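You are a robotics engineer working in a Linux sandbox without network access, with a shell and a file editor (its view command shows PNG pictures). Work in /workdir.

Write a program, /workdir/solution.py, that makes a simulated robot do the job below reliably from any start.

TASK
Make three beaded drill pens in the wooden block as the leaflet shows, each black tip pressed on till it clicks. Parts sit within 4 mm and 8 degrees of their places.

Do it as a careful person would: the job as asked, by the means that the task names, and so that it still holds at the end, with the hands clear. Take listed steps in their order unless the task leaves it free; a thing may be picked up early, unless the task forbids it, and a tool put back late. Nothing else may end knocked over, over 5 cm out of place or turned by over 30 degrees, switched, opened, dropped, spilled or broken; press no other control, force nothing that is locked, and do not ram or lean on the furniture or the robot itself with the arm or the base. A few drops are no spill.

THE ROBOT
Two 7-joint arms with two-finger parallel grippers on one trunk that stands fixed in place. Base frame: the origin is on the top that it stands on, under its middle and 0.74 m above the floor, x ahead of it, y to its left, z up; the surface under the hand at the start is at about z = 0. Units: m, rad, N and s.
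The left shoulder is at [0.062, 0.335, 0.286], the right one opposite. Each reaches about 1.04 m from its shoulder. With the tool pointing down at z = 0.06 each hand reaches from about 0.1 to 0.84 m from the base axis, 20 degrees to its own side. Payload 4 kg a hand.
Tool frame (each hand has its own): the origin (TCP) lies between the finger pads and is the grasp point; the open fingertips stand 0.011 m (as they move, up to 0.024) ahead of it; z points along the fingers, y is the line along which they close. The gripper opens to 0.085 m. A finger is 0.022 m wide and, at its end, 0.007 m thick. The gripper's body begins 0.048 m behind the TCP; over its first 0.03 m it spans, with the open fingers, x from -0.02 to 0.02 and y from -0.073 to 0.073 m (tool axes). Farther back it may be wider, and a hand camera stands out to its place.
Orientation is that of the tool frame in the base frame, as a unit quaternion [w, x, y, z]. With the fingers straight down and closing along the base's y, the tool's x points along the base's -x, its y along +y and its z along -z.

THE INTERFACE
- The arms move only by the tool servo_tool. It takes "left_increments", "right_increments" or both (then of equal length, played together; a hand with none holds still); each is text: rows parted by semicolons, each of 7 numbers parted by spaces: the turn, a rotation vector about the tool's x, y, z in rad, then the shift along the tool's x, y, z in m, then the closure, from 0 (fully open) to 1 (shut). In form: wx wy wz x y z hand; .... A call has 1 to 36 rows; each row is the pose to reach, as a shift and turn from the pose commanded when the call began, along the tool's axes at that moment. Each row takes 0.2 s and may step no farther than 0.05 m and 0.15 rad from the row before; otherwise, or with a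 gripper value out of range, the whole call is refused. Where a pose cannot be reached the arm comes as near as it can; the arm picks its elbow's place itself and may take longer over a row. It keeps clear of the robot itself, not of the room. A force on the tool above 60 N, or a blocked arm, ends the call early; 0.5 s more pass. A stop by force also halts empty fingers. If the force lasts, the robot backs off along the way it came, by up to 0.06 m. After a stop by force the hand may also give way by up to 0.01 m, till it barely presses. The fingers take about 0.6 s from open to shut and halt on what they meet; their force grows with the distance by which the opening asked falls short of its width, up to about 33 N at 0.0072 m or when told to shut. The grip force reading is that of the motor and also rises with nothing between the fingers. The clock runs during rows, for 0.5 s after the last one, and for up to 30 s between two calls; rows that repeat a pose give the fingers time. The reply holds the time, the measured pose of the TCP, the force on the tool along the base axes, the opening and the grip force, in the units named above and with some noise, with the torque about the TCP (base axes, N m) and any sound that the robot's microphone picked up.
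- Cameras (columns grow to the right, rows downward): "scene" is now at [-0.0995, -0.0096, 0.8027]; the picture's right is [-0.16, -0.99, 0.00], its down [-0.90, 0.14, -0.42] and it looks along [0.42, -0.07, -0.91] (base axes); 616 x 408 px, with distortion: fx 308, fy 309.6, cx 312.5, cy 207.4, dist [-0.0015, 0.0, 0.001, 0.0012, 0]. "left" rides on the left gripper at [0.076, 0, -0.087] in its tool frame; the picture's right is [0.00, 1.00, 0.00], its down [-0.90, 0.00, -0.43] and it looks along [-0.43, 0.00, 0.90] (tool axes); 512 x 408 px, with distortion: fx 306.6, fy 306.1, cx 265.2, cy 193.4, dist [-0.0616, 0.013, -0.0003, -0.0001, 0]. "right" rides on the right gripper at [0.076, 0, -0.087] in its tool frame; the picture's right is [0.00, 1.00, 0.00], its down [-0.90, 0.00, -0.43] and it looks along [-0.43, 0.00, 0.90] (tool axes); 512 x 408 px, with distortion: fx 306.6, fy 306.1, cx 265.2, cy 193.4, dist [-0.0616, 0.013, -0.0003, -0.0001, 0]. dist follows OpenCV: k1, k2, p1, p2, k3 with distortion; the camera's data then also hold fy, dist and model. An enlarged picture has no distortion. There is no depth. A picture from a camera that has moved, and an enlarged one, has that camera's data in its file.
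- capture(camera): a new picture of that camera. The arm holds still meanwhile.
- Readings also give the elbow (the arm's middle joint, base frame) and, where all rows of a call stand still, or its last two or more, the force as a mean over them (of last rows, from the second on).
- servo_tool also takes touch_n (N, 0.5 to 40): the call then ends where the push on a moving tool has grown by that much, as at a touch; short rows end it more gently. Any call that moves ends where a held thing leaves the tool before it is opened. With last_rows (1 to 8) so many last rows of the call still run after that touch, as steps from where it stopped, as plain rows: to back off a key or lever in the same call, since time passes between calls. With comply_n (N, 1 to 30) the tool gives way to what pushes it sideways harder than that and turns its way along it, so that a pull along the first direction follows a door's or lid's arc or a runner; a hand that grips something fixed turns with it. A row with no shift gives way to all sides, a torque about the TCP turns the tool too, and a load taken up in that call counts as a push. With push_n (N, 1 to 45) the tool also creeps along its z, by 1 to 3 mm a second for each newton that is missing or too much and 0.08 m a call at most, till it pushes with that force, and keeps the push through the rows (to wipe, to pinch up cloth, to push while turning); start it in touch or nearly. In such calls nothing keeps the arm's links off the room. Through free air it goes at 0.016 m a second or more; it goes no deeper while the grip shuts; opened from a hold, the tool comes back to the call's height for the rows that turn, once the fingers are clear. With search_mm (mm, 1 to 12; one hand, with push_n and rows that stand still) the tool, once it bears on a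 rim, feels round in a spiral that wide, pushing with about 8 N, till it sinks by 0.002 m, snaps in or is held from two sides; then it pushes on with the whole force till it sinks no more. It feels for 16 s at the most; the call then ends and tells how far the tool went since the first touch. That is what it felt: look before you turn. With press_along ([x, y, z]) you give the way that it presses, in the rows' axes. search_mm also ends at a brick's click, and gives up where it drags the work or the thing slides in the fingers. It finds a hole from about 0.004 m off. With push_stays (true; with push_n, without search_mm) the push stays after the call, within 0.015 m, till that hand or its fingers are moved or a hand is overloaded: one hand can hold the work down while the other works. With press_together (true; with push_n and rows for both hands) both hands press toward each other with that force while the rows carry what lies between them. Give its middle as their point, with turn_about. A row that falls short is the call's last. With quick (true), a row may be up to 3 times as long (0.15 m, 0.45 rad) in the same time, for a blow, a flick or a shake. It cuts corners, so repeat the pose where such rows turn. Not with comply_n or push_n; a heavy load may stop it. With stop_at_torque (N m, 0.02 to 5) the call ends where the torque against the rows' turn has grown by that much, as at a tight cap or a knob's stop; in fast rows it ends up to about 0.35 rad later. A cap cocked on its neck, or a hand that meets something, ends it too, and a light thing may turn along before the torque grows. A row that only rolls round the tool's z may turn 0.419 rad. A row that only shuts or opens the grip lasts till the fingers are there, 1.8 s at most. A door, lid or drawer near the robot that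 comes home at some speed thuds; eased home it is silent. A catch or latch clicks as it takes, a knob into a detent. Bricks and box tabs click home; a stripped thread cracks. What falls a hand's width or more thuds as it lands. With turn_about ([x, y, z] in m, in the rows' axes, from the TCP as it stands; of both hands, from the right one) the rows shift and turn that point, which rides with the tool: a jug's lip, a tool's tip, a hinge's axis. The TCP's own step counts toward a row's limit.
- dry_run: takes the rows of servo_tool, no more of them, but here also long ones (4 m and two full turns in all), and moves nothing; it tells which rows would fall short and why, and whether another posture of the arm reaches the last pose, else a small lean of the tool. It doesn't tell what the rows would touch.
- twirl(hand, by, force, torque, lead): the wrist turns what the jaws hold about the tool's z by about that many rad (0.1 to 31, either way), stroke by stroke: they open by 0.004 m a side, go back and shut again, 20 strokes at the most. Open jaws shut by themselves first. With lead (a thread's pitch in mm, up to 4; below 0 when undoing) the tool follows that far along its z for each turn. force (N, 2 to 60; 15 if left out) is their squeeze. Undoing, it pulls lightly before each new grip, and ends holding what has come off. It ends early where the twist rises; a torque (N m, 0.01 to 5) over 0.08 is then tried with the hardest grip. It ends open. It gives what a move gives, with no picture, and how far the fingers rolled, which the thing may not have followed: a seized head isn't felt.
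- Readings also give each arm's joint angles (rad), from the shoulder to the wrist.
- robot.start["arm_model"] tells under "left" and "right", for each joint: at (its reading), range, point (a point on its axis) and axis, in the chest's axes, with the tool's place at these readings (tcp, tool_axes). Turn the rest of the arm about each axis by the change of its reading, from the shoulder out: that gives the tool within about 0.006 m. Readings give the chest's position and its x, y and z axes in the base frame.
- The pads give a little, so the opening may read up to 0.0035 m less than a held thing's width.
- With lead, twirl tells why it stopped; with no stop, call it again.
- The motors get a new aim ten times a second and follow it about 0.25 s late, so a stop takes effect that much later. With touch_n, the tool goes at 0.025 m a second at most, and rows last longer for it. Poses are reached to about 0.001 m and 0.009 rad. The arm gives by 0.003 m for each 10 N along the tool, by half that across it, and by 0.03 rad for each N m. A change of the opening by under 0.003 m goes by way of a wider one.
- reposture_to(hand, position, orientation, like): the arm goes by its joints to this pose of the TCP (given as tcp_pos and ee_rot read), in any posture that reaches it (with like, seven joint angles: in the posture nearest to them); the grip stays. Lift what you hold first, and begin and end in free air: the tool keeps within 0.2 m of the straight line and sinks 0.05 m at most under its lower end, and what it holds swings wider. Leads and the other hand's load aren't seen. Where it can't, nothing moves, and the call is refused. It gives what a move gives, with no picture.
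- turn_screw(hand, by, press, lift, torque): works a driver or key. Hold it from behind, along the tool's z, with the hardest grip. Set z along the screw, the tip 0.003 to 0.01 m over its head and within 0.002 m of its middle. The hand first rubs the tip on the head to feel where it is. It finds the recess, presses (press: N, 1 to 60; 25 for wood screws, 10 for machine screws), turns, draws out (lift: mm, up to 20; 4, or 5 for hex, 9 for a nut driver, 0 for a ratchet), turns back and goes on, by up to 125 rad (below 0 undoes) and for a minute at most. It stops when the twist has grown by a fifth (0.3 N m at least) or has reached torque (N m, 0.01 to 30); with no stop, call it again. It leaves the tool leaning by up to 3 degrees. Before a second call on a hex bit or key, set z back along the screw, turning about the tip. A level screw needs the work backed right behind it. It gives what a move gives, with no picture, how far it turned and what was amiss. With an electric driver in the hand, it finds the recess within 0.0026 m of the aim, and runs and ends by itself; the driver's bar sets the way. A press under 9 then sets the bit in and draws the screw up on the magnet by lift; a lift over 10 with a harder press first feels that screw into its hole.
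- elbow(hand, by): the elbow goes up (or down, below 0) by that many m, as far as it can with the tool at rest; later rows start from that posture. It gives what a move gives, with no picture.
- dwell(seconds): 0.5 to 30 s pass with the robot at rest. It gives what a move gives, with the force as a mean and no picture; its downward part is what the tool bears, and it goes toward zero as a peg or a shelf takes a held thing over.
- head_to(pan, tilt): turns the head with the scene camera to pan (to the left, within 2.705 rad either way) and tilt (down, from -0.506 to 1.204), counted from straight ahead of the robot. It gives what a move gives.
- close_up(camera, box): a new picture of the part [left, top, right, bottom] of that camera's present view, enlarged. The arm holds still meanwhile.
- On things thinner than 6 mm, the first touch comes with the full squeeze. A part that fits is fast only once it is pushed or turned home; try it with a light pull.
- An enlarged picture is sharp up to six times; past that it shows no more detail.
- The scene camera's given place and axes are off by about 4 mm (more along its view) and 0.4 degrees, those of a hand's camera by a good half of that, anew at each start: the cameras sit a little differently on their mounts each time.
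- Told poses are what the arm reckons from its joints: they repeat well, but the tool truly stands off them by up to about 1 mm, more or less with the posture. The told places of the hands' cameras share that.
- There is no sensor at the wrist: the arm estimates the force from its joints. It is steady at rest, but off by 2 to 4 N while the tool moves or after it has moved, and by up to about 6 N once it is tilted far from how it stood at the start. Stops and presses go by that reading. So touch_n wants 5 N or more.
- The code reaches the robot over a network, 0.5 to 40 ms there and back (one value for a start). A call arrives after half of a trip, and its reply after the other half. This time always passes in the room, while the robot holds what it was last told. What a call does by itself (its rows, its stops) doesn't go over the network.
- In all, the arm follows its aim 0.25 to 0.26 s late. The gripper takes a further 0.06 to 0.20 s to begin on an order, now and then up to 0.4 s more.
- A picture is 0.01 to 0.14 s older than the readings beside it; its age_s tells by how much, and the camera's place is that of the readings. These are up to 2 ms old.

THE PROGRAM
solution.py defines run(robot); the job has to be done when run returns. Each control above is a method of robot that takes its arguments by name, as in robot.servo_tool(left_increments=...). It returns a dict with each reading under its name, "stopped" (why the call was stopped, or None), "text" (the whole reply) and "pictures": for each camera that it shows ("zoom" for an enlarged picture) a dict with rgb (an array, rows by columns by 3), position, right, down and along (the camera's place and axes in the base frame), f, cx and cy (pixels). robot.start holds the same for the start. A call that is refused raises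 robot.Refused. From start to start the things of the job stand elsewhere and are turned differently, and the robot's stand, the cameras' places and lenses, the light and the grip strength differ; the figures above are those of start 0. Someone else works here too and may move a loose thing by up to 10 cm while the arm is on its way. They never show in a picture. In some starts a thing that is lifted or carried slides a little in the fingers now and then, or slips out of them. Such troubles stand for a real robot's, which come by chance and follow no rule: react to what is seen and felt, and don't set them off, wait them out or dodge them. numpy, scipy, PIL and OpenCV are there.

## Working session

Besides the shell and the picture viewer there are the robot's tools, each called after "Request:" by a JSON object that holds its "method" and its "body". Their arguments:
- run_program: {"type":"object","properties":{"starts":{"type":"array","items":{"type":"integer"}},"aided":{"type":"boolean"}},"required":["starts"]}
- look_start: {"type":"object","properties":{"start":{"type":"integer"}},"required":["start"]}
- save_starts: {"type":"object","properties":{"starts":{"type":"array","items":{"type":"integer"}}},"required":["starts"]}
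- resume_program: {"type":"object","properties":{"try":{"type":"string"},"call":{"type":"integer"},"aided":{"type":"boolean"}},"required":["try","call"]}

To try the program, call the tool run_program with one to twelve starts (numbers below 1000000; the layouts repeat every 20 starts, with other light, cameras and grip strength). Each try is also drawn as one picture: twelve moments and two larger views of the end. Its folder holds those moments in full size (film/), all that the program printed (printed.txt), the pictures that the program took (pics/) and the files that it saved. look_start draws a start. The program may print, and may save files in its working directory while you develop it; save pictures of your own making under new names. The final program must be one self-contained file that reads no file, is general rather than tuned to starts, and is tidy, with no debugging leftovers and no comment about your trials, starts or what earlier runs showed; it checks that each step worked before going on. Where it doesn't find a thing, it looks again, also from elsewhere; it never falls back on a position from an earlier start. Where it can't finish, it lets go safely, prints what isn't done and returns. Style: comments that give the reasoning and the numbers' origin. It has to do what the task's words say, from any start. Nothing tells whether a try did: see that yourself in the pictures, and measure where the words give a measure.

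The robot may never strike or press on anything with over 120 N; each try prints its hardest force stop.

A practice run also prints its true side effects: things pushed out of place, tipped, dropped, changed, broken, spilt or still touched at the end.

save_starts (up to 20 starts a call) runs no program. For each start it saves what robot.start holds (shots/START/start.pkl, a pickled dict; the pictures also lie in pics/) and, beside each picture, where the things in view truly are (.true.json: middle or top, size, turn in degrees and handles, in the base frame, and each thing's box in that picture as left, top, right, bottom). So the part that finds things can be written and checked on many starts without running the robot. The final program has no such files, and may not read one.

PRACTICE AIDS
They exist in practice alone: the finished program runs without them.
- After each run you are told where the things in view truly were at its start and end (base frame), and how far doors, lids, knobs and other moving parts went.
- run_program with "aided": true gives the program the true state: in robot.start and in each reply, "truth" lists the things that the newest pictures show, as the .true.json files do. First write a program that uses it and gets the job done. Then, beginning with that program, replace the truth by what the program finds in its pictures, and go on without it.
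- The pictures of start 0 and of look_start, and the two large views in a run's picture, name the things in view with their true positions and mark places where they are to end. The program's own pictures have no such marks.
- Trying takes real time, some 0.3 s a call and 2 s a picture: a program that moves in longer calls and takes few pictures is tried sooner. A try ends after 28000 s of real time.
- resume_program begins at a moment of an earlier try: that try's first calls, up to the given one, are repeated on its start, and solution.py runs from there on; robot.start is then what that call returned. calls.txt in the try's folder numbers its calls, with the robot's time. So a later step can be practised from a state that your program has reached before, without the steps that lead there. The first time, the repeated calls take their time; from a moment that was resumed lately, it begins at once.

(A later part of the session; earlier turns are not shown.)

Request:
{"method": "run_program", "body": {"starts": [22,23,24,26,27,29,32,33,35,38]}}

```text
start 22: the program ran to its end; ended at 1496 s after 1054 calls; force stops 0; side effects: tee basket was pushed out of place; picture: runs/016_start22/film.png
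truly, at the start (base frame, m): silver pen barrel middle [0.236, 0.424, 0.034], turned 90.0 degrees; lilac pen grip middle [0.387, 0.416, 0.026], turned -131.0 degrees; red bead middle [0.383, 0.078, 0.017], turned -165.0 degrees; orange bead middle [0.33, 0.043, 0.016], turned -107.0 degrees; yellow bead middle [0.227, -0.105, 0.017], turned -46.0 degrees; silver pen barrel middle [0.237, 0.364, 0.034], turned 90.0 degrees; lilac pen grip middle [0.368, 0.296, 0.026], turned -59.0 degrees; green bead middle [0.402, 0.027, 0.017], turned 16.0 degrees; teal bead middle [0.409, -0.215, 0.016], turned 97.0 degrees; blue bead middle [0.14, -0.118, 0.008], turned -138.0 degrees; silver pen barrel middle [0.237, 0.304, 0.034], turned 90.0 degrees; lilac pen grip middle [0.328, 0.403, 0.026], turned -90.0 degrees; purple bead middle [0.371, 0.191, 0.017], turned 49.0 degrees; pink bead middle [0.127, 0.271, 0.007], turned 111.0 degrees; white bead middle [0.15, 0.057, 0.008], turned 45.0 degrees; black placer tip middle [0.175, -0.27, 0.012], turned -36.0 degrees
truly, at the end (base frame, m): silver pen barrel middle [0.238, 0.255, 0.078], turned 77.0 degrees; lilac pen grip middle [0.246, 0.32, 0.069], turned -92.0 degrees; red bead middle [0.254, 0.384, 0.095], turned -155.0 degrees; orange bead middle [0.254, 0.384, 0.109], turned -102.0 degrees; yellow bead middle [0.254, 0.384, 0.123], turned -83.0 degrees; silver pen barrel middle [0.246, 0.32, 0.078], turned 38.0 degrees; lilac pen grip middle [0.238, 0.256, 0.069], turned -47.0 degrees; green bead middle [0.246, 0.32, 0.095], turned 33.0 degrees; teal bead middle [0.246, 0.321, 0.109], turned 146.0 degrees; blue bead middle [0.246, 0.32, 0.123], turned -116.0 degrees; silver pen barrel middle [0.254, 0.384, 0.078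], turned 38.0 degrees; lilac pen grip middle [0.254, 0.384, 0.069], turned -74.0 degrees; purple bead middle [0.238, 0.255, 0.095], turned 55.0 degrees; white bead middle [0.238, 0.255, 0.123], turned -135.0 degrees; black placer tip middle [0.169, -0.307, 0.012], turned -22.0 degrees; black placer tip middle [0.254, 0.384, 0.142], turned -106.0 degrees
Pen 2, silver barrel: the pen isn't where it was.
Pen 3, silver barrel: the right arm finds no free way.
Pen 3, silver barrel: the pen isn't where it was.
Pen 2, teal bead: the right arm didn't arrive: stopped in row 9 (right hand): the held thing left the tool; the commanded pose is now the measured one.
Pen 2, black tip: the left arm didn't arrive: stopped in row 13 (left hand): the held thing left the tool; the commanded pose is now the measured one.
Pen 2, black tip: the right arm didn't arrive: stopped in row 8 (right hand): the held thing left the tool; the commanded pose is now the measured one.
Pen 2, black tip: the right arm didn't arrive: stopped (right hand): the held thing left the tool; the commanded pose is now the measured one.
Pen 2, black tip: the pen isn't where it was.
Pen 3, black tip: the left arm finds no free way.
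Pen 3, black tip: the left arm finds no free way.
Pen 3, black tip: the left arm finds no free way.
Pen 3, black tip: the left arm finds no free way.
Pen 3, black tip: the left arm finds no free way.
Pen 3, black tip: the left arm finds no free way.
Pen 3, black tip: the left arm finds no free way.
Not done: pen 3 from the left lacks its black tip

start 23: the program ran to its end; ended at 922 s after 690 calls; force stops 0; side effects: none; picture: runs/016_start23/film.png
truly, at the start (base frame, m): silver pen barrel middle [0.287, 0.224, 0.034], turned 90.0 degrees; lilac pen grip middle [0.468, 0.362, 0.014], turned 130.0 degrees; red bead middle [0.467, -0.152, 0.017], turned 113.0 degrees; orange bead middle [0.46, 0.094, 0.016], turned -20.0 degrees; yellow bead middle [0.441, -0.087, 0.017], turned -157.0 degrees; silver pen barrel middle [0.287, 0.164, 0.034], turned 90.0 degrees; lilac pen grip middle [0.421, 0.054, 0.026], turned 133.0 degrees; green bead middle [0.234, -0.335, 0.017], turned 48.0 degrees; teal bead middle [0.186, -0.27, 0.007], turned -133.0 degrees; blue bead middle [0.474, -0.046, 0.017], turned 45.0 degrees; silver pen barrel middle [0.287, 0.104, 0.034], turned 90.0 degrees; lilac pen grip middle [0.463, 0.233, 0.026], turned 49.0 degrees; purple bead middle [0.203, -0.137, 0.008], turned 94.0 degrees; pink bead middle [0.354, -0.35, 0.016], turned 148.0 degrees; white bead middle [0.205, -0.201, 0.008], turned 62.0 degrees; black placer tip middle [0.437, -0.421, 0.021], turned 94.0 degrees
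truly, at the end (base frame, m): lilac pen grip middle [0.315, -0.055, 0.069], turned 37.0 degrees; lilac pen grip middle [0.315, 0.01, 0.069], turned 133.0 degrees; blue bead middle [0.315, -0.055, 0.123], turned 30.0 degrees; lilac pen grip middle [0.315, -0.12, 0.069], turned -18.0 degrees; purple bead middle [0.315, -0.12, 0.095], turned -59.0 degrees; pink bead middle [0.315, -0.12, 0.109], turned 135.0 degrees; white bead middle [0.315, -0.12, 0.122], turned 91.0 degrees; black placer tip middle [0.315, -0.055, 0.143], turned 89.0 degrees; black placer tip middle [0.315, 0.01, 0.143], turned -90.0 degrees; black placer tip middle [0.315, -0.12, 0.142], turned -90.0 degrees; pink t-shirt middle [0.314, 0.485, 0.036], its own corners (two of the hem, then the upper outer ends) [[0.307, 0.549, 0.005], [0.294, 0.517, 0.006], [0.333, 0.407, 0.005], [0.282, 0.563, 0.006]], the middle of its top edge [0.346, 0.545, 0.037], 20% lying open; white washing basket middle [0.415, 0.49, 0.03], turned -90.0 degrees; yellow t-shirt middle [0.558, 0.485, 0.036], its own corners (two of the hem, then the upper outer ends) [[0.551, 0.549, 0.005], [0.538, 0.517, 0.006], [0.577, 0.407, 0.005], [0.526, 0.563, 0.006]], the middle of its top edge [0.59, 0.545, 0.037], 20% lying open

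start 24: the program ran to its end; ended at 824 s after 656 calls; force stops 0; side effects: none; picture: runs/016_start24/film.png
truly, at the start (base frame, m): silver pen barrel middle [0.287, 0.374, 0.034], turned 90.0 degrees; lilac pen grip middle [0.164, 0.249, 0.017], turned -175.0 degrees; red bead middle [0.386, -0.241, 0.017], turned -155.0 degrees; orange bead middle [0.47, 0.244, 0.016], turned -74.0 degrees; yellow bead middle [0.293, -0.244, 0.017], turned 155.0 degrees; silver pen barrel middle [0.287, 0.314, 0.034], turned 90.0 degrees; lilac pen grip middle [0.474, 0.287, 0.026], turned -52.0 degrees; green bead middle [0.448, -0.318, 0.008], turned -150.0 degrees; teal bead middle [0.354, -0.319, 0.007], turned -140.0 degrees; blue bead middle [0.461, -0.026, 0.017], turned -16.0 degrees; silver pen barrel middle [0.287, 0.254, 0.034], turned 90.0 degrees; lilac pen grip middle [0.407, 0.414, 0.026], turned -132.0 degrees; purple bead middle [0.192, -0.137, 0.008], turned 90.0 degrees; pink bead middle [0.459, -0.16, 0.016], turned 96.0 degrees; white bead middle [0.41, 0.064, 0.017], turned 96.0 degrees; black placer tip middle [0.347, -0.136, 0.021], turned -139.0 degrees
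truly, at the end (base frame, m): silver pen barrel middle [0.315, 0.03, 0.078], turned 37.0 degrees; lilac pen grip middle [0.315, 0.095, 0.069], turned -157.0 degrees; red bead middle [0.315, 0.16, 0.095], turned -146.0 degrees; orange bead middle [0.315, 0.16, 0.109], turned -90.0 degrees; yellow bead middle [0.315, 0.16, 0.123], turned -151.0 degrees; silver pen barrel middle [0.315, 0.095, 0.078], turned 35.0 degrees; lilac pen grip middle [0.315, 0.03, 0.069], turned -37.0 degrees; green bead middle [0.315, 0.095, 0.095], turned -120.0 degrees; teal bead middle [0.315, 0.095, 0.109], turned 178.0 degrees; blue bead middle [0.315, 0.095, 0.123], turned -4.0 degrees; silver pen barrel middle [0.315, 0.16, 0.078], turned 20.0 degrees; lilac pen grip middle [0.315, 0.16, 0.069], turned 151.0 degrees; purple bead middle [0.315, 0.03, 0.095], turned 60.0 degrees; pink bead middle [0.315, 0.03, 0.109], turned 135.0 degrees; white bead middle [0.315, 0.03, 0.123], turned 91.0 degrees; black placer tip middle [0.315, 0.095, 0.142], turned -90.0 degrees
Pen 3, lilac grip: the lilac grip isn't on its pen.

start 26: the program ran to its end; ended at 1116 s after 838 calls; force stops 0; side effects: none; picture: runs/016_start26/film.png
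truly, at the start (base frame, m): silver pen barrel middle [0.236, 0.424, 0.034], turned 90.0 degrees; lilac pen grip middle [0.397, 0.372, 0.026], turned 121.0 degrees; red bead middle [0.258, -0.265, 0.008], turned 80.0 degrees; orange bead middle [0.23, -0.045, 0.016], turned 91.0 degrees; yellow bead middle [0.108, 0.134, 0.008], turned 102.0 degrees; silver pen barrel middle [0.237, 0.364, 0.034], turned 90.0 degrees; lilac pen grip middle [0.386, 0.315, 0.026], turned -56.0 degrees; green bead middle [0.386, -0.235, 0.017], turned 99.0 degrees; teal bead middle [0.398, -0.057, 0.016], turned -40.0 degrees; blue bead middle [0.153, -0.07, 0.008], turned 118.0 degrees; silver pen barrel middle [0.237, 0.304, 0.034], turned 90.0 degrees; purple bead middle [0.27, -0.114, 0.017], turned -34.0 degrees; pink bead middle [0.355, 0.246, 0.016], turned 47.0 degrees; white bead middle [0.36, 0.187, 0.017], turned 141.0 degrees; black placer tip middle [0.408, -0.133, 0.021], turned 116.0 degrees; black placer tip middle [0.084, -0.235, 0.012], turned 112.0 degrees
truly, at the end (base frame, m): lilac pen grip middle [0.264, 0.091, 0.069], turned 176.0 degrees; orange bead middle [0.272, 0.156, 0.109], turned 128.0 degrees; yellow bead middle [0.272, 0.157, 0.123], turned 86.0 degrees; silver pen barrel middle [0.272, 0.156, 0.078], turned 25.0 degrees; lilac pen grip middle [0.272, 0.156, 0.069], turned -28.0 degrees; green bead middle [0.264, 0.091, 0.095], turned 171.0 degrees; teal bead middle [0.264, 0.091, 0.109], turned -6.0 degrees; blue bead middle [0.264, 0.091, 0.123], turned 83.0 degrees; lilac pen grip middle [0.256, 0.027, 0.069], turned -170.0 degrees; purple bead middle [0.257, 0.027, 0.095], turned -8.0 degrees; pink bead middle [0.257, 0.027, 0.109],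 turned 80.0 degrees; white bead middle [0.257, 0.027, 0.123], turned 109.0 degrees; black placer tip middle [0.272, 0.156, 0.142], turned 84.0 degrees; black placer tip middle [0.256, 0.027, 0.143], turned 84.0 degrees; black placer tip middle [0.264, 0.092, 0.142], turned -94.0 degrees; pink t-shirt middle [0.264, 0.685, 0.036], its own corners (two of the hem, then the upper outer ends) [[0.257, 0.749, 0.005], [0.244, 0.717, 0.006], [0.283, 0.607, 0.005], [0.232, 0.763, 0.006]], the middle of its top edge [0.296, 0.744, 0.037], 20% lying open
Pen 1, silver barrel: the right arm didn't arrive: it fell short.
Pen 1, silver barrel: the silver barrel can't be brought to its place as it is held.
Pen 3, silver barrel: the pen isn't where it was.

start 27: the program ran to its end; ended at 844 s after 647 calls; force stops 0; side effects: none; picture: runs/016_start27/film.png
truly, at the start (base frame, m): silver pen barrel middle [0.287, 0.324, 0.034], turned 90.0 degrees; lilac pen grip middle [0.205, 0.413, 0.017], turned 160.0 degrees; red bead middle [0.369, -0.35, 0.017], turned -108.0 degrees; orange bead middle [0.224, -0.132, 0.016], turned -71.0 degrees; yellow bead middle [0.177, -0.036, 0.008], turned 49.0 degrees; silver pen barrel middle [0.287, 0.264, 0.034], turned 90.0 degrees; lilac pen grip middle [0.473, 0.384, 0.026], turned 25.0 degrees; green bead middle [0.23, -0.064, 0.017], turned -5.0 degrees; teal bead middle [0.106, 0.153, 0.007], turned -10.0 degrees; blue bead middle [0.034, -0.159, 0.008], turned 17.0 degrees; silver pen barrel middle [0.287, 0.204, 0.034], turned 90.0 degrees; lilac pen grip middle [0.244, 0.36, 0.026], turned -119.0 degrees; purple bead middle [0.47, -0.047, 0.017], turned -77.0 degrees; pink bead middle [0.102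, -0.081, 0.007], turned 138.0 degrees; white bead middle [0.188, -0.083, 0.008], turned -3.0 degrees; black placer tip middle [0.231, -0.026, 0.021], turned 28.0 degrees
truly, at the end (base frame, m): silver pen barrel middle [0.315, -0.02, 0.078], turned 53.0 degrees; lilac pen grip middle [0.315, 0.045, 0.069], turned 176.0 degrees; lilac pen grip middle [0.315, -0.02, 0.069], turned -2.0 degrees; lilac pen grip middle [0.315, 0.109, 0.069], turned -105.0 degrees; purple bead middle [0.315, -0.019, 0.095], turned -92.0 degrees; pink bead middle [0.315, -0.02, 0.109], turned 179.0 degrees; white bead middle [0.315, -0.019, 0.123], turned -1.0 degrees; black placer tip middle [0.315, 0.045, 0.143], turned -91.0 degrees; black placer tip middle [0.315, -0.02, 0.143], turned -90.0 degrees; black placer tip middle [0.315, 0.11, 0.143], turned 90.0 degrees; pink t-shirt middle [0.314, 0.585, 0.036], its own corners (two of the hem, then the upper outer ends) [[0.307, 0.649, 0.005], [0.294, 0.617, 0.006], [0.333, 0.507, 0.005], [0.282, 0.663, 0.006]], the middle of its top edge [0.346, 0.644, 0.037], 20% lying open; white washing basket middle [0.415, 0.59, 0.03], turned -90.0 degrees; yellow t-shirt middle [0.558, 0.585, 0.036], its own corners (two of the hem, then the upper outer ends) [[0.551, 0.649, 0.005], [0.538, 0.617, 0.006], [0.577, 0.507, 0.005], [0.526, 0.663, 0.006]], the middle of its top edge [0.59, 0.644, 0.037], 20% lying open
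Pen 2, black tip: the left arm didn't arrive: stopped in row 19 (left hand): the held thing left the tool; the commanded pose is now the measured one.

start 29: the program ran to its end; ended at 833 s after 634 calls; force stops 0; side effects: none; picture: runs/016_start29/film.png
truly, at the start (base frame, m): silver pen barrel middle [0.286, 0.275, 0.034], turned 90.0 degrees; lilac pen grip middle [0.08, 0.088, 0.017], turned 4.0 degrees; red bead middle [0.403, -0.085, 0.017], turned 68.0 degrees; orange bead middle [0.417, -0.198, 0.016], turned -108.0 degrees; yellow bead middle [0.455, -0.258, 0.017], turned 90.0 degrees; silver pen barrel middle [0.286, 0.215, 0.034], turned 90.0 degrees; lilac pen grip middle [0.336, 0.412, 0.016], turned 119.0 degrees; green bead middle [0.448, -0.006, 0.017], turned -169.0 degrees; teal bead middle [0.505, -0.07, 0.007], turned -28.0 degrees; blue bead middle [0.267, -0.264, 0.017], turned -86.0 degrees; silver pen barrel middle [0.286, 0.155, 0.034], turned 90.0 degrees; lilac pen grip middle [0.135, 0.156, 0.017], turned 38.0 degrees; pink bead middle [0.186, -0.083, 0.007], turned 161.0 degrees; white bead middle [0.489, -0.025, 0.008], turned -78.0 degrees; black placer tip middle [0.413, -0.363, 0.021], turned -85.0 degrees; beaded pen leaflet middle [0.645, -0.048, 0.133], turned -90.0 degrees
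truly, at the end (base frame, m): lilac pen grip middle [0.315, -0.005, 0.069], turned -33.0 degrees; lilac pen grip middle [0.315, -0.07, 0.069], turned -152.0 degrees; lilac pen grip middle [0.315, 0.06, 0.069], turned 33.0 degrees; purple bead middle [0.315, -0.07, 0.095], turned -60.0 degrees; pink bead middle [0.315, -0.07, 0.109], turned -180.0 degrees; white bead middle [0.316, -0.07, 0.123], turned -55.0 degrees; black placer tip middle [0.315, 0.06, 0.142], turned -61.0 degrees; black placer tip middle [0.315, -0.005, 0.143], turned -89.0 degrees; black placer tip middle [0.315, -0.07, 0.143], turned 90.0 degrees; pink t-shirt middle [0.314, 0.535, 0.036], its own corners (two of the hem, then the upper outer ends) [[0.307, 0.599, 0.005], [0.294, 0.567, 0.006], [0.332, 0.457, 0.005], [0.282, 0.613, 0.006]], the middle of its top edge [0.346, 0.595, 0.037], 20% lying open; white washing basket middle [0.415, 0.54, 0.03], turned -90.0 degrees; yellow t-shirt middle [0.558, 0.535, 0.036], its own corners (two of the hem, then the upper outer ends) [[0.551, 0.599, 0.005], [0.538, 0.567, 0.006], [0.576, 0.457, 0.005], [0.526, 0.613, 0.006]], the middle of its top edge [0.59, 0.595, 0.037], 20% lying open
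Pen 2, lilac grip: the right arm didn't arrive: stopped in row 7 (right hand): the held thing left the tool; the commanded pose is now the measured one.

start 32: the program ran to its end; ended at 960 s after 703 calls; force stops 0; side effects: none; picture: runs/016_start32/film.png
truly, at the start (base frame, m): silver pen barrel middle [0.286, 0.425, 0.034], turned 90.0 degrees; lilac pen grip middle [0.294, 0.455, 0.026], turned -94.0 degrees; red bead middle [0.127, 0.175, 0.008], turned 116.0 degrees; orange bead middle [0.168, 0.29, 0.007], turned 33.0 degrees; yellow bead middle [0.186, -0.1, 0.008], turned 119.0 degrees; silver pen barrel middle [0.286, 0.365, 0.034], turned 90.0 degrees; lilac pen grip middle [0.402, 0.529, 0.026], turned -11.0 degrees; green bead middle [0.423, 0.084, 0.017], turned 119.0 degrees; teal bead middle [0.2, -0.023, 0.009], turned -97.0 degrees; blue bead middle [0.391, 0.049, 0.017], turned 9.0 degrees; silver pen barrel middle [0.286, 0.305, 0.034], turned 90.0 degrees; lilac pen grip middle [0.459, 0.562, 0.014], turned -17.0 degrees; purple bead middle [0.371, -0.231, 0.017], turned -114.0 degrees; pink bead middle [0.427, -0.081, 0.016], turned -145.0 degrees; white bead middle [0.163, 0.233, 0.008], turned 165.0 degrees; black placer tip middle [0.317, -0.024, 0.021], turned -80.0 degrees
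truly, at the end (base frame, m): lilac pen grip middle [0.315, 0.145, 0.069], turned -78.0 degrees; lilac pen grip middle [0.315, 0.21, 0.069], turned -93.0 degrees; lilac pen grip middle [0.315, 0.08, 0.069], turned 155.0 degrees; purple bead middle [0.315, 0.08, 0.095], turned -90.0 degrees; pink bead middle [0.315, 0.08, 0.109], turned -136.0 degrees; white bead middle [0.315, 0.08, 0.122], turned 149.0 degrees; black placer tip middle [0.315, 0.21, 0.142], turned 88.0 degrees; black placer tip middle [0.315, 0.08, 0.142], turned -90.0 degrees; black placer tip middle [0.315, 0.145, 0.143], turned 90.0 degrees; pink t-shirt middle [0.314, 0.685, 0.036], its own corners (two of the hem, then the upper outer ends) [[0.307, 0.749, 0.005], [0.294, 0.717, 0.006], [0.332, 0.607, 0.005], [0.282, 0.763, 0.006]], the middle of its top edge [0.346, 0.745, 0.037], 20% lying open; white washing basket middle [0.415, 0.69, 0.03], turned -90.0 degrees; yellow t-shirt middle [0.558, 0.685, 0.036], its own corners (two of the hem, then the upper outer ends) [[0.551, 0.749, 0.005], [0.538, 0.717, 0.006], [0.576, 0.607, 0.005], [0.526, 0.763, 0.006]], the middle of its top edge [0.59, 0.745, 0.037], 20% lying open

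start 33: the program ran to its end; ended at 899 s after 652 calls; force stops 0; side effects: none; picture: runs/016_start33/film.png
truly, at the start (base frame, m): silver pen barrel middle [0.286, 0.375, 0.034], turned 90.0 degrees; red bead middle [0.485, 0.032, 0.008], turned 23.0 degrees; orange bead middle [0.253, -0.203, 0.016], turned 54.0 degrees; yellow bead middle [0.38, -0.119, 0.017], turned -43.0 degrees; silver pen barrel middle [0.286, 0.315, 0.034], turned 90.0 degrees; lilac pen grip middle [0.421, 0.513, 0.017], turned 121.0 degrees; green bead middle [0.424, -0.293, 0.017], turned 120.0 degrees; teal bead middle [0.447, -0.099, 0.016], turned -79.0 degrees; blue bead middle [0.175, 0.052, 0.008], turned -50.0 degrees; silver pen barrel middle [0.286, 0.255, 0.034], turned 90.0 degrees; lilac pen grip middle [0.236, 0.169, 0.026], turned 160.0 degrees; purple bead middle [0.182, -0.35, 0.008], turned 96.0 degrees; pink bead middle [0.224, 0.128, 0.016], turned -157.0 degrees; white bead middle [0.139, 0.063, 0.008], turned 106.0 degrees; black placer tip middle [0.416, -0.041, 0.021], turned 52.0 degrees; black placer tip middle [0.268, -0.272, 0.021], turned -61.0 degrees
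truly, at the end (base frame, m): silver pen barrel middle [0.315, 0.03, 0.078], turned 17.0 degrees; lilac pen grip middle [0.315, 0.03, 0.069], turned -46.0 degrees; lilac pen grip middle [0.315, 0.095, 0.069], turned 53.0 degrees; lilac pen grip middle [0.315, 0.16, 0.069], turned 141.0 degrees; purple bead middle [0.315, 0.03, 0.095], turned 91.0 degrees; pink bead middle [0.315, 0.03, 0.109], turned 180.0 degrees; white bead middle [0.315, 0.03, 0.123], turned 59.0 degrees; black placer tip middle [0.315, 0.16, 0.142], turned 90.0 degrees; black placer tip middle [0.315, 0.095, 0.142], turned 91.0 degrees; black placer tip middle [0.315, 0.03, 0.142], turned -89.0 degrees; pink t-shirt middle [0.314, 0.635, 0.036], its own corners (two of the hem, then the upper outer ends) [[0.307, 0.699, 0.005], [0.294, 0.667, 0.006], [0.332, 0.557, 0.005], [0.282, 0.713, 0.006]], the middle of its top edge [0.346, 0.695, 0.037], 20% lying open; white washing basket middle [0.415, 0.64, 0.03], turned -90.0 degrees; yellow t-shirt middle [0.558, 0.635, 0.036], its own corners (two of the hem, then the upper outer ends) [[0.551, 0.699, 0.005], [0.538, 0.667, 0.006], [0.576, 0.557, 0.005], [0.526, 0.713, 0.006]], the middle of its top edge [0.59, 0.695, 0.037], 20% lying open

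start 35: the program ran to its end; ended at 843 s after 668 calls; force stops 0; side effects: none; picture: runs/016_start35/film.png
truly, at the start (base frame, m): silver pen barrel middle [0.236, 0.425, 0.034], turned 90.0 degrees; lilac pen grip middle [0.402, 0.495, 0.026], turned 20.0 degrees; red bead middle [0.211, -0.245, 0.017], turned -142.0 degrees; orange bead middle [0.274, -0.036, 0.016], turned -43.0 degrees; yellow bead middle [0.327, 0.181, 0.017], turned 136.0 degrees; silver pen barrel middle [0.236, 0.365, 0.034], turned 90.0 degrees; green bead middle [0.183, 0.087, 0.017], turned 7.0 degrees; teal bead middle [0.378, -0.303, 0.007], turned -51.0 degrees; blue bead middle [0.32, -0.174, 0.017], turned 36.0 degrees; silver pen barrel middle [0.236, 0.305, 0.034], turned 90.0 degrees; lilac pen grip middle [0.419, 0.29, 0.026], turned 73.0 degrees; purple bead middle [0.331, -0.307, 0.008], turned 99.0 degrees; pink bead middle [0.13, 0.268, 0.007], turned -179.0 degrees; white bead middle [0.351, 0.047, 0.017], turned -139.0 degrees; black placer tip middle [0.188, -0.088, 0.021], turned -101.0 degrees; black placer tip middle [0.396, -0.09, 0.021], turned 106.0 degrees
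truly, at the end (base frame, m): lilac pen grip middle [0.265, 0.21, 0.069], turned -55.0 degrees; orange bead middle [0.265, 0.21, 0.109], turned -44.0 degrees; yellow bead middle [0.265, 0.21, 0.123], turned 150.0 degrees; silver pen barrel middle [0.265, 0.145, 0.078], turned 66.0 degrees; lilac pen grip middle [0.265, 0.079, 0.069], turned 33.0 degrees; green bead middle [0.265, 0.144, 0.095], turned 1.0 degrees; teal bead middle [0.265, 0.145, 0.109], turned -46.0 degrees; lilac pen grip middle [0.265, 0.145, 0.069], turned 8.0 degrees; purple bead middle [0.265, 0.079, 0.095], turned 87.0 degrees; pink bead middle [0.266, 0.08, 0.109], turned 180.0 degrees; white bead middle [0.266, 0.08, 0.123], turned -150.0 degrees; black placer tip middle [0.265, 0.145, 0.143], turned -89.0 degrees; black placer tip middle [0.265, 0.21, 0.142], turned 90.0 degrees; black placer tip middle [0.265, 0.08, 0.143], turned 90.0 degrees; pink t-shirt middle [0.264, 0.685, 0.036], its own corners (two of the hem, then the upper outer ends) [[0.257, 0.749, 0.005], [0.244, 0.717, 0.006], [0.282, 0.607, 0.005], [0.232, 0.763, 0.006]], the middle of its top edge [0.296, 0.745, 0.037], 20% lying open; white washing basket middle [0.365, 0.69, 0.03], turned -90.0 degrees
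Pen 3, pink bead: the right arm didn't arrive: it fell short.

start 38: the program ran to its end; ended at 936 s after 681 calls; force stops 0; side effects: none; picture: runs/016_start38/film.png
truly, at the start (base frame, m): silver pen barrel middle [0.236, 0.375, 0.034], turned 90.0 degrees; lilac pen grip middle [0.329, 0.411, 0.026], turned -50.0 degrees; red bead middle [0.348, -0.281, 0.017], turned -22.0 degrees; orange bead middle [0.301, -0.138, 0.016], turned -42.0 degrees; yellow bead middle [0.252, -0.199, 0.017], turned 90.0 degrees; silver pen barrel middle [0.236, 0.315, 0.034], turned 90.0 degrees; lilac pen grip middle [0.151, 0.232, 0.017], turned 168.0 degrees; green bead middle [0.386, -0.148, 0.017], turned -118.0 degrees; teal bead middle [0.123, -0.056, 0.007], turned -128.0 degrees; blue bead middle [0.177, -0.319, 0.008], turned 87.0 degrees; silver pen barrel middle [0.236, 0.255, 0.034], turned 90.0 degrees; lilac pen grip middle [0.346, 0.349, 0.026], turned -167.0 degrees; purple bead middle [0.363, -0.026, 0.017], turned -178.0 degrees; pink bead middle [0.15, 0.139, 0.007], turned -119.0 degrees; white bead middle [0.245, -0.339, 0.008], turned 106.0 degrees; black placer tip middle [0.375, -0.379, 0.012], turned 176.0 degrees
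truly, at the end (base frame, m): lilac pen grip middle [0.265, 0.16, 0.069], turned -17.0 degrees; yellow bead middle [0.265, 0.16, 0.123], turned 60.0 degrees; lilac pen grip middle [0.266, 0.03, 0.069], turned 154.0 degrees; lilac pen grip middle [0.264, 0.095, 0.069], turned -123.0 degrees; purple bead middle [0.265, 0.03, 0.095], turned 180.0 degrees; pink bead middle [0.265, 0.031, 0.109], turned -135.0 degrees; white bead middle [0.265, 0.031, 0.123], turned 177.0 degrees; black placer tip middle [0.265, 0.16, 0.143], turned -87.0 degrees; black placer tip middle [0.265, 0.095, 0.142], turned -90.0 degrees; black placer tip middle [0.265, 0.03, 0.143], turned -89.0 degrees; pink t-shirt middle [0.264, 0.635, 0.036], its own corners (two of the hem, then the upper outer ends) [[0.257, 0.699, 0.005], [0.244, 0.667, 0.006], [0.282, 0.557, 0.005], [0.232, 0.713, 0.006]], the middle of its top edge [0.296, 0.695, 0.037], 20% lying open; white washing basket middle [0.365, 0.64, 0.03], turned -90.0 degrees; yellow t-shirt middle [0.508, 0.635, 0.036], its own corners (two of the hem, then the upper outer ends) [[0.501, 0.699, 0.005], [0.488, 0.667, 0.006], [0.526, 0.557, 0.005], [0.476, 0.713, 0.006]], the middle of its top edge [0.54, 0.695, 0.037], 20% lying open
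Pen 2, silver barrel: the right arm didn't arrive: it fell short.
Pen 2, green bead: the right arm didn't arrive: stopped in row 7 (right hand): the held thing left the tool; the commanded pose is now the measured one.
Pen 1, yellow bead: lifting the yellow bead: stopped in row 4 (left hand): the held thing left the tool; the commanded pose is now the measured one.
```

```bash
cd /workdir
python dev/sum.py 016 2>&1 | cut -c1-260 | head -120
```

```text
## 016_start22 added 17 1496.4 END real 2809 grip 29 LAY 7 looks 18
   152.7    fit#15 measure_pen block n=1 score 0.04 mm [ 0.5 -0.6  0. ] deg [0. 0. 0.]
   152.7 !! TROUBLE in put_on_pen - the pen isn't where it was (call 103)
   321.9 !! TROUBLE in carry - the right arm finds no free way (call 204)
   438.3    fit#45 measure_pen block n=1 score 0.21 mm [ 3.9 -2.6  0.2] deg [-0.   0.  -0.2]
   438.3 !! TROUBLE in put_on_pen - the pen isn't where it was (call 273)
   569.3 lower short 32.9
   785.8    call 539 servo_tool r {} stop: stopped in row 9 (right hand): the held thing left the tool; the commanded pose is now the measured one z 184.
   785.8 !! TROUBLE in carry - the right arm didn't arrive: stopped in row 9 (right hand): the held thing left the tool; the commanded pose is now the me
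   957.0 inspect False whi[131, 325, 16]:0.40
   1059.7    call 754 servo_tool l {} stop: stopped in row 13 (left hand): the held thing left the tool; the commanded pose is now the measured one z 188
   1059.7 !! TROUBLE in carry - the left arm didn't arrive: stopped in row 13 (left hand): the held thing left the tool; the commanded pose is now the me
   1095.2    call 781 servo_tool r {} stop: stopped in row 8 (right hand): the held thing left the tool; the commanded pose is now the measured one z 190
   1095.2 !! TROUBLE in carry - the right arm didn't arrive: stopped in row 8 (right hand): the held thing left the tool; the commanded pose is now the m
   1129.2    call 808 reposture_to r {} stop: stopped (right hand): the held thing left the tool; the commanded pose is now the measured one z 73.9 F [ 0
   1129.2 !! TROUBLE in carry - the right arm didn't arrive: stopped (right hand): the held thing left the tool; the commanded pose is now the measured o
   1235.6 lower short 8.1
   1261.0    fit#150 measure_pen other n=1 score 0.10 mm [-0.7  5.4 -0.1] deg [-0.1  0.1 -0. ]
   1261.0 !! TROUBLE in put_on_pen - the pen isn't where it was (call 896)
   1338.7 !! TROUBLE in slide - the left arm finds no free way (call 957)
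   1367.2 !! TROUBLE in slide - the left arm finds no free way (call 973)
   1390.0 !! TROUBLE in slide - the left arm finds no free way (call 989)
   1413.2 !! TROUBLE in slide - the left arm finds no free way (call 1005)
   1442.1 !! TROUBLE in slide - the left arm finds no free way (call 1021)
   1468.8 !! TROUBLE in slide - the left arm finds no free way (call 1037)
   1496.4 !! TROUBLE in slide - the left arm finds no free way (call 1053)
## 016_start23 added 18 922.3 END real 1533 grip 22 LAY 3 looks 4
   222.2 inspect False lil[463, 235, 26]:0.60 [5s cpu]
   612.4 inspect False blu[481, -46, 8]:0.48 [2s cpu]
   885.1 lower short 7.4
## 016_start24 added 18 824.3 END real 1370 grip 36 LAY 2 looks 3
   312.9 lower short 27.6
   316.8    fit#34 look_on_pen grip n=1 score 0.15 mm [ 0.2  0.  -0.4] deg [ 0.1  0.5 -0. ]
   316.8    fit#35 look_on_pen grip n=29 score 0.17 mm [-0.2 -0.6 -2.9] deg [ 0.5 -0.5 -0. ]
   316.8 look_on_pen None
   316.8 !! TROUBLE in put_on_pen - the lilac grip isn't on its pen (call 215)
   472.3 look_on_pen rise -0.4 yaw 6.6
   505.5    fit#59 measure_pen other n=1 score 0.39 mm [-1.   0.6  0.1] deg [-0.1  0.  -0. ]
   785.6 lower short 7.9
## 016_start26 added 18 1116.3 END real 1962 grip 19 LAY 2 looks 13
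   55.4 !! TROUBLE in carry - the right arm didn't arrive: it fell short (call 42)
   138.0 !! TROUBLE in carry - the silver barrel can't be brought to its place as it is held (call 96)
   159.6 lower short 6.0
   396.3 inspect False sil[455, 1, 6]L:0.37 slope -4
   469.8    fit#44 measure_hold barrel n=1 score 0.23 mm [-4.1 -0.7  3.3] deg [ 0.1 -2.4  0. ]
   469.8    fit#45 measure_hold barrel n=165 score 0.49 mm [-8.6 -0.1 10.2] deg [-0.3 -5.  -0. ]
   486.6    fit#47 measure_pen block n=1 score 0.07 mm [ 0.1  0.4 -0. ] deg [0. 0. 0.]
   486.6 !! TROUBLE in put_on_pen - the pen isn't where it was (call 320)
## 016_start27 added 18 844.0 END real 1416 grip 33 LAY 4 looks 3
   274.3 inspect False lil[481, 389, 17]:0.44 [3s cpu]
   480.8    fit#57 measure_pen other n=1 score 0.38 mm [ 1.1 -0.7  0.1] deg [-0.3 -0.1  0. ]
   593.2 inspect False bla[229, -25, 21]:0.59 [4s cpu]
   686.8    call 521 servo_tool l {} stop: stopped in row 19 (left hand): the held thing left the tool; the commanded pose is now the measured one z 61.4
   686.8 !! TROUBLE in carry - the left arm didn't arrive: stopped in row 19 (left hand): the held thing left the tool; the commanded pose is now the mea
   803.2 lower short 7.1
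## 016_start29 added 18 833.1 END real 1388 grip 19 LAY 0 looks 11
   242.8    call 159 servo_tool r {} stop: stopped in row 7 (right hand): the held thing left the tool; the commanded pose is now the measured one z 183.
   242.8 !! TROUBLE in carry - the right arm didn't arrive: stopped in row 7 (right hand): the held thing left the tool; the commanded pose is now the me
   306.5 inspect False lil[181, -83, 18]L:0.42 slope 73
   358.4    fit#40 measure_hold grip n=45 score 0.59 mm [-3.6 -0.3  4.2] deg [-0.   0.1  0. ]
## 016_start32 added 18 959.6 END real 1574 grip 39 LAY 1 looks 21
   497.3 inspect False tea[200, -24, 9]L:0.37 slope -0 [3s cpu]
   690.3 inspect False whi[158, 605, 8]:0.30 [5s cpu]
## 016_start33 added 18 898.6 END real 1499 grip 30 LAY 2 looks 7
## 016_start35 added 18 843.1 END real 1461 grip 31 LAY 2 looks 8
   586.6 !! TROUBLE in carry - the right arm didn't arrive: it fell short (call 443)
## 016_start38 added 18 936.4 END real 1508 grip 24 LAY 3 looks 4
   98.8 !! TROUBLE in reach_for - the right arm didn't arrive: it fell short (call 54)
   396.4    call 271 servo_tool r {} stop: stopped in row 7 (right hand): the held thing left the tool; the commanded pose is now the measured one z 185.
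   396.4 !! TROUBLE in carry - the right arm didn't arrive: stopped in row 7 (right hand): the held thing left the tool; the commanded pose is now the me
   450.0 lower short 5.9
   589.6 inspect False yel[252, -199, 16]:0.45
   627.5    call 445 servo_tool l {} stop: stopped in row 4 (left hand): the held thing left the tool; the commanded pose is now the measured one z 76.6 
   627.5 !! TROUBLE in pick_up - lifting the yellow bead: stopped in row 4 (left hand): the held thing left the tool; the commanded pose is now the measu
   895.6 lower short 7.0
```

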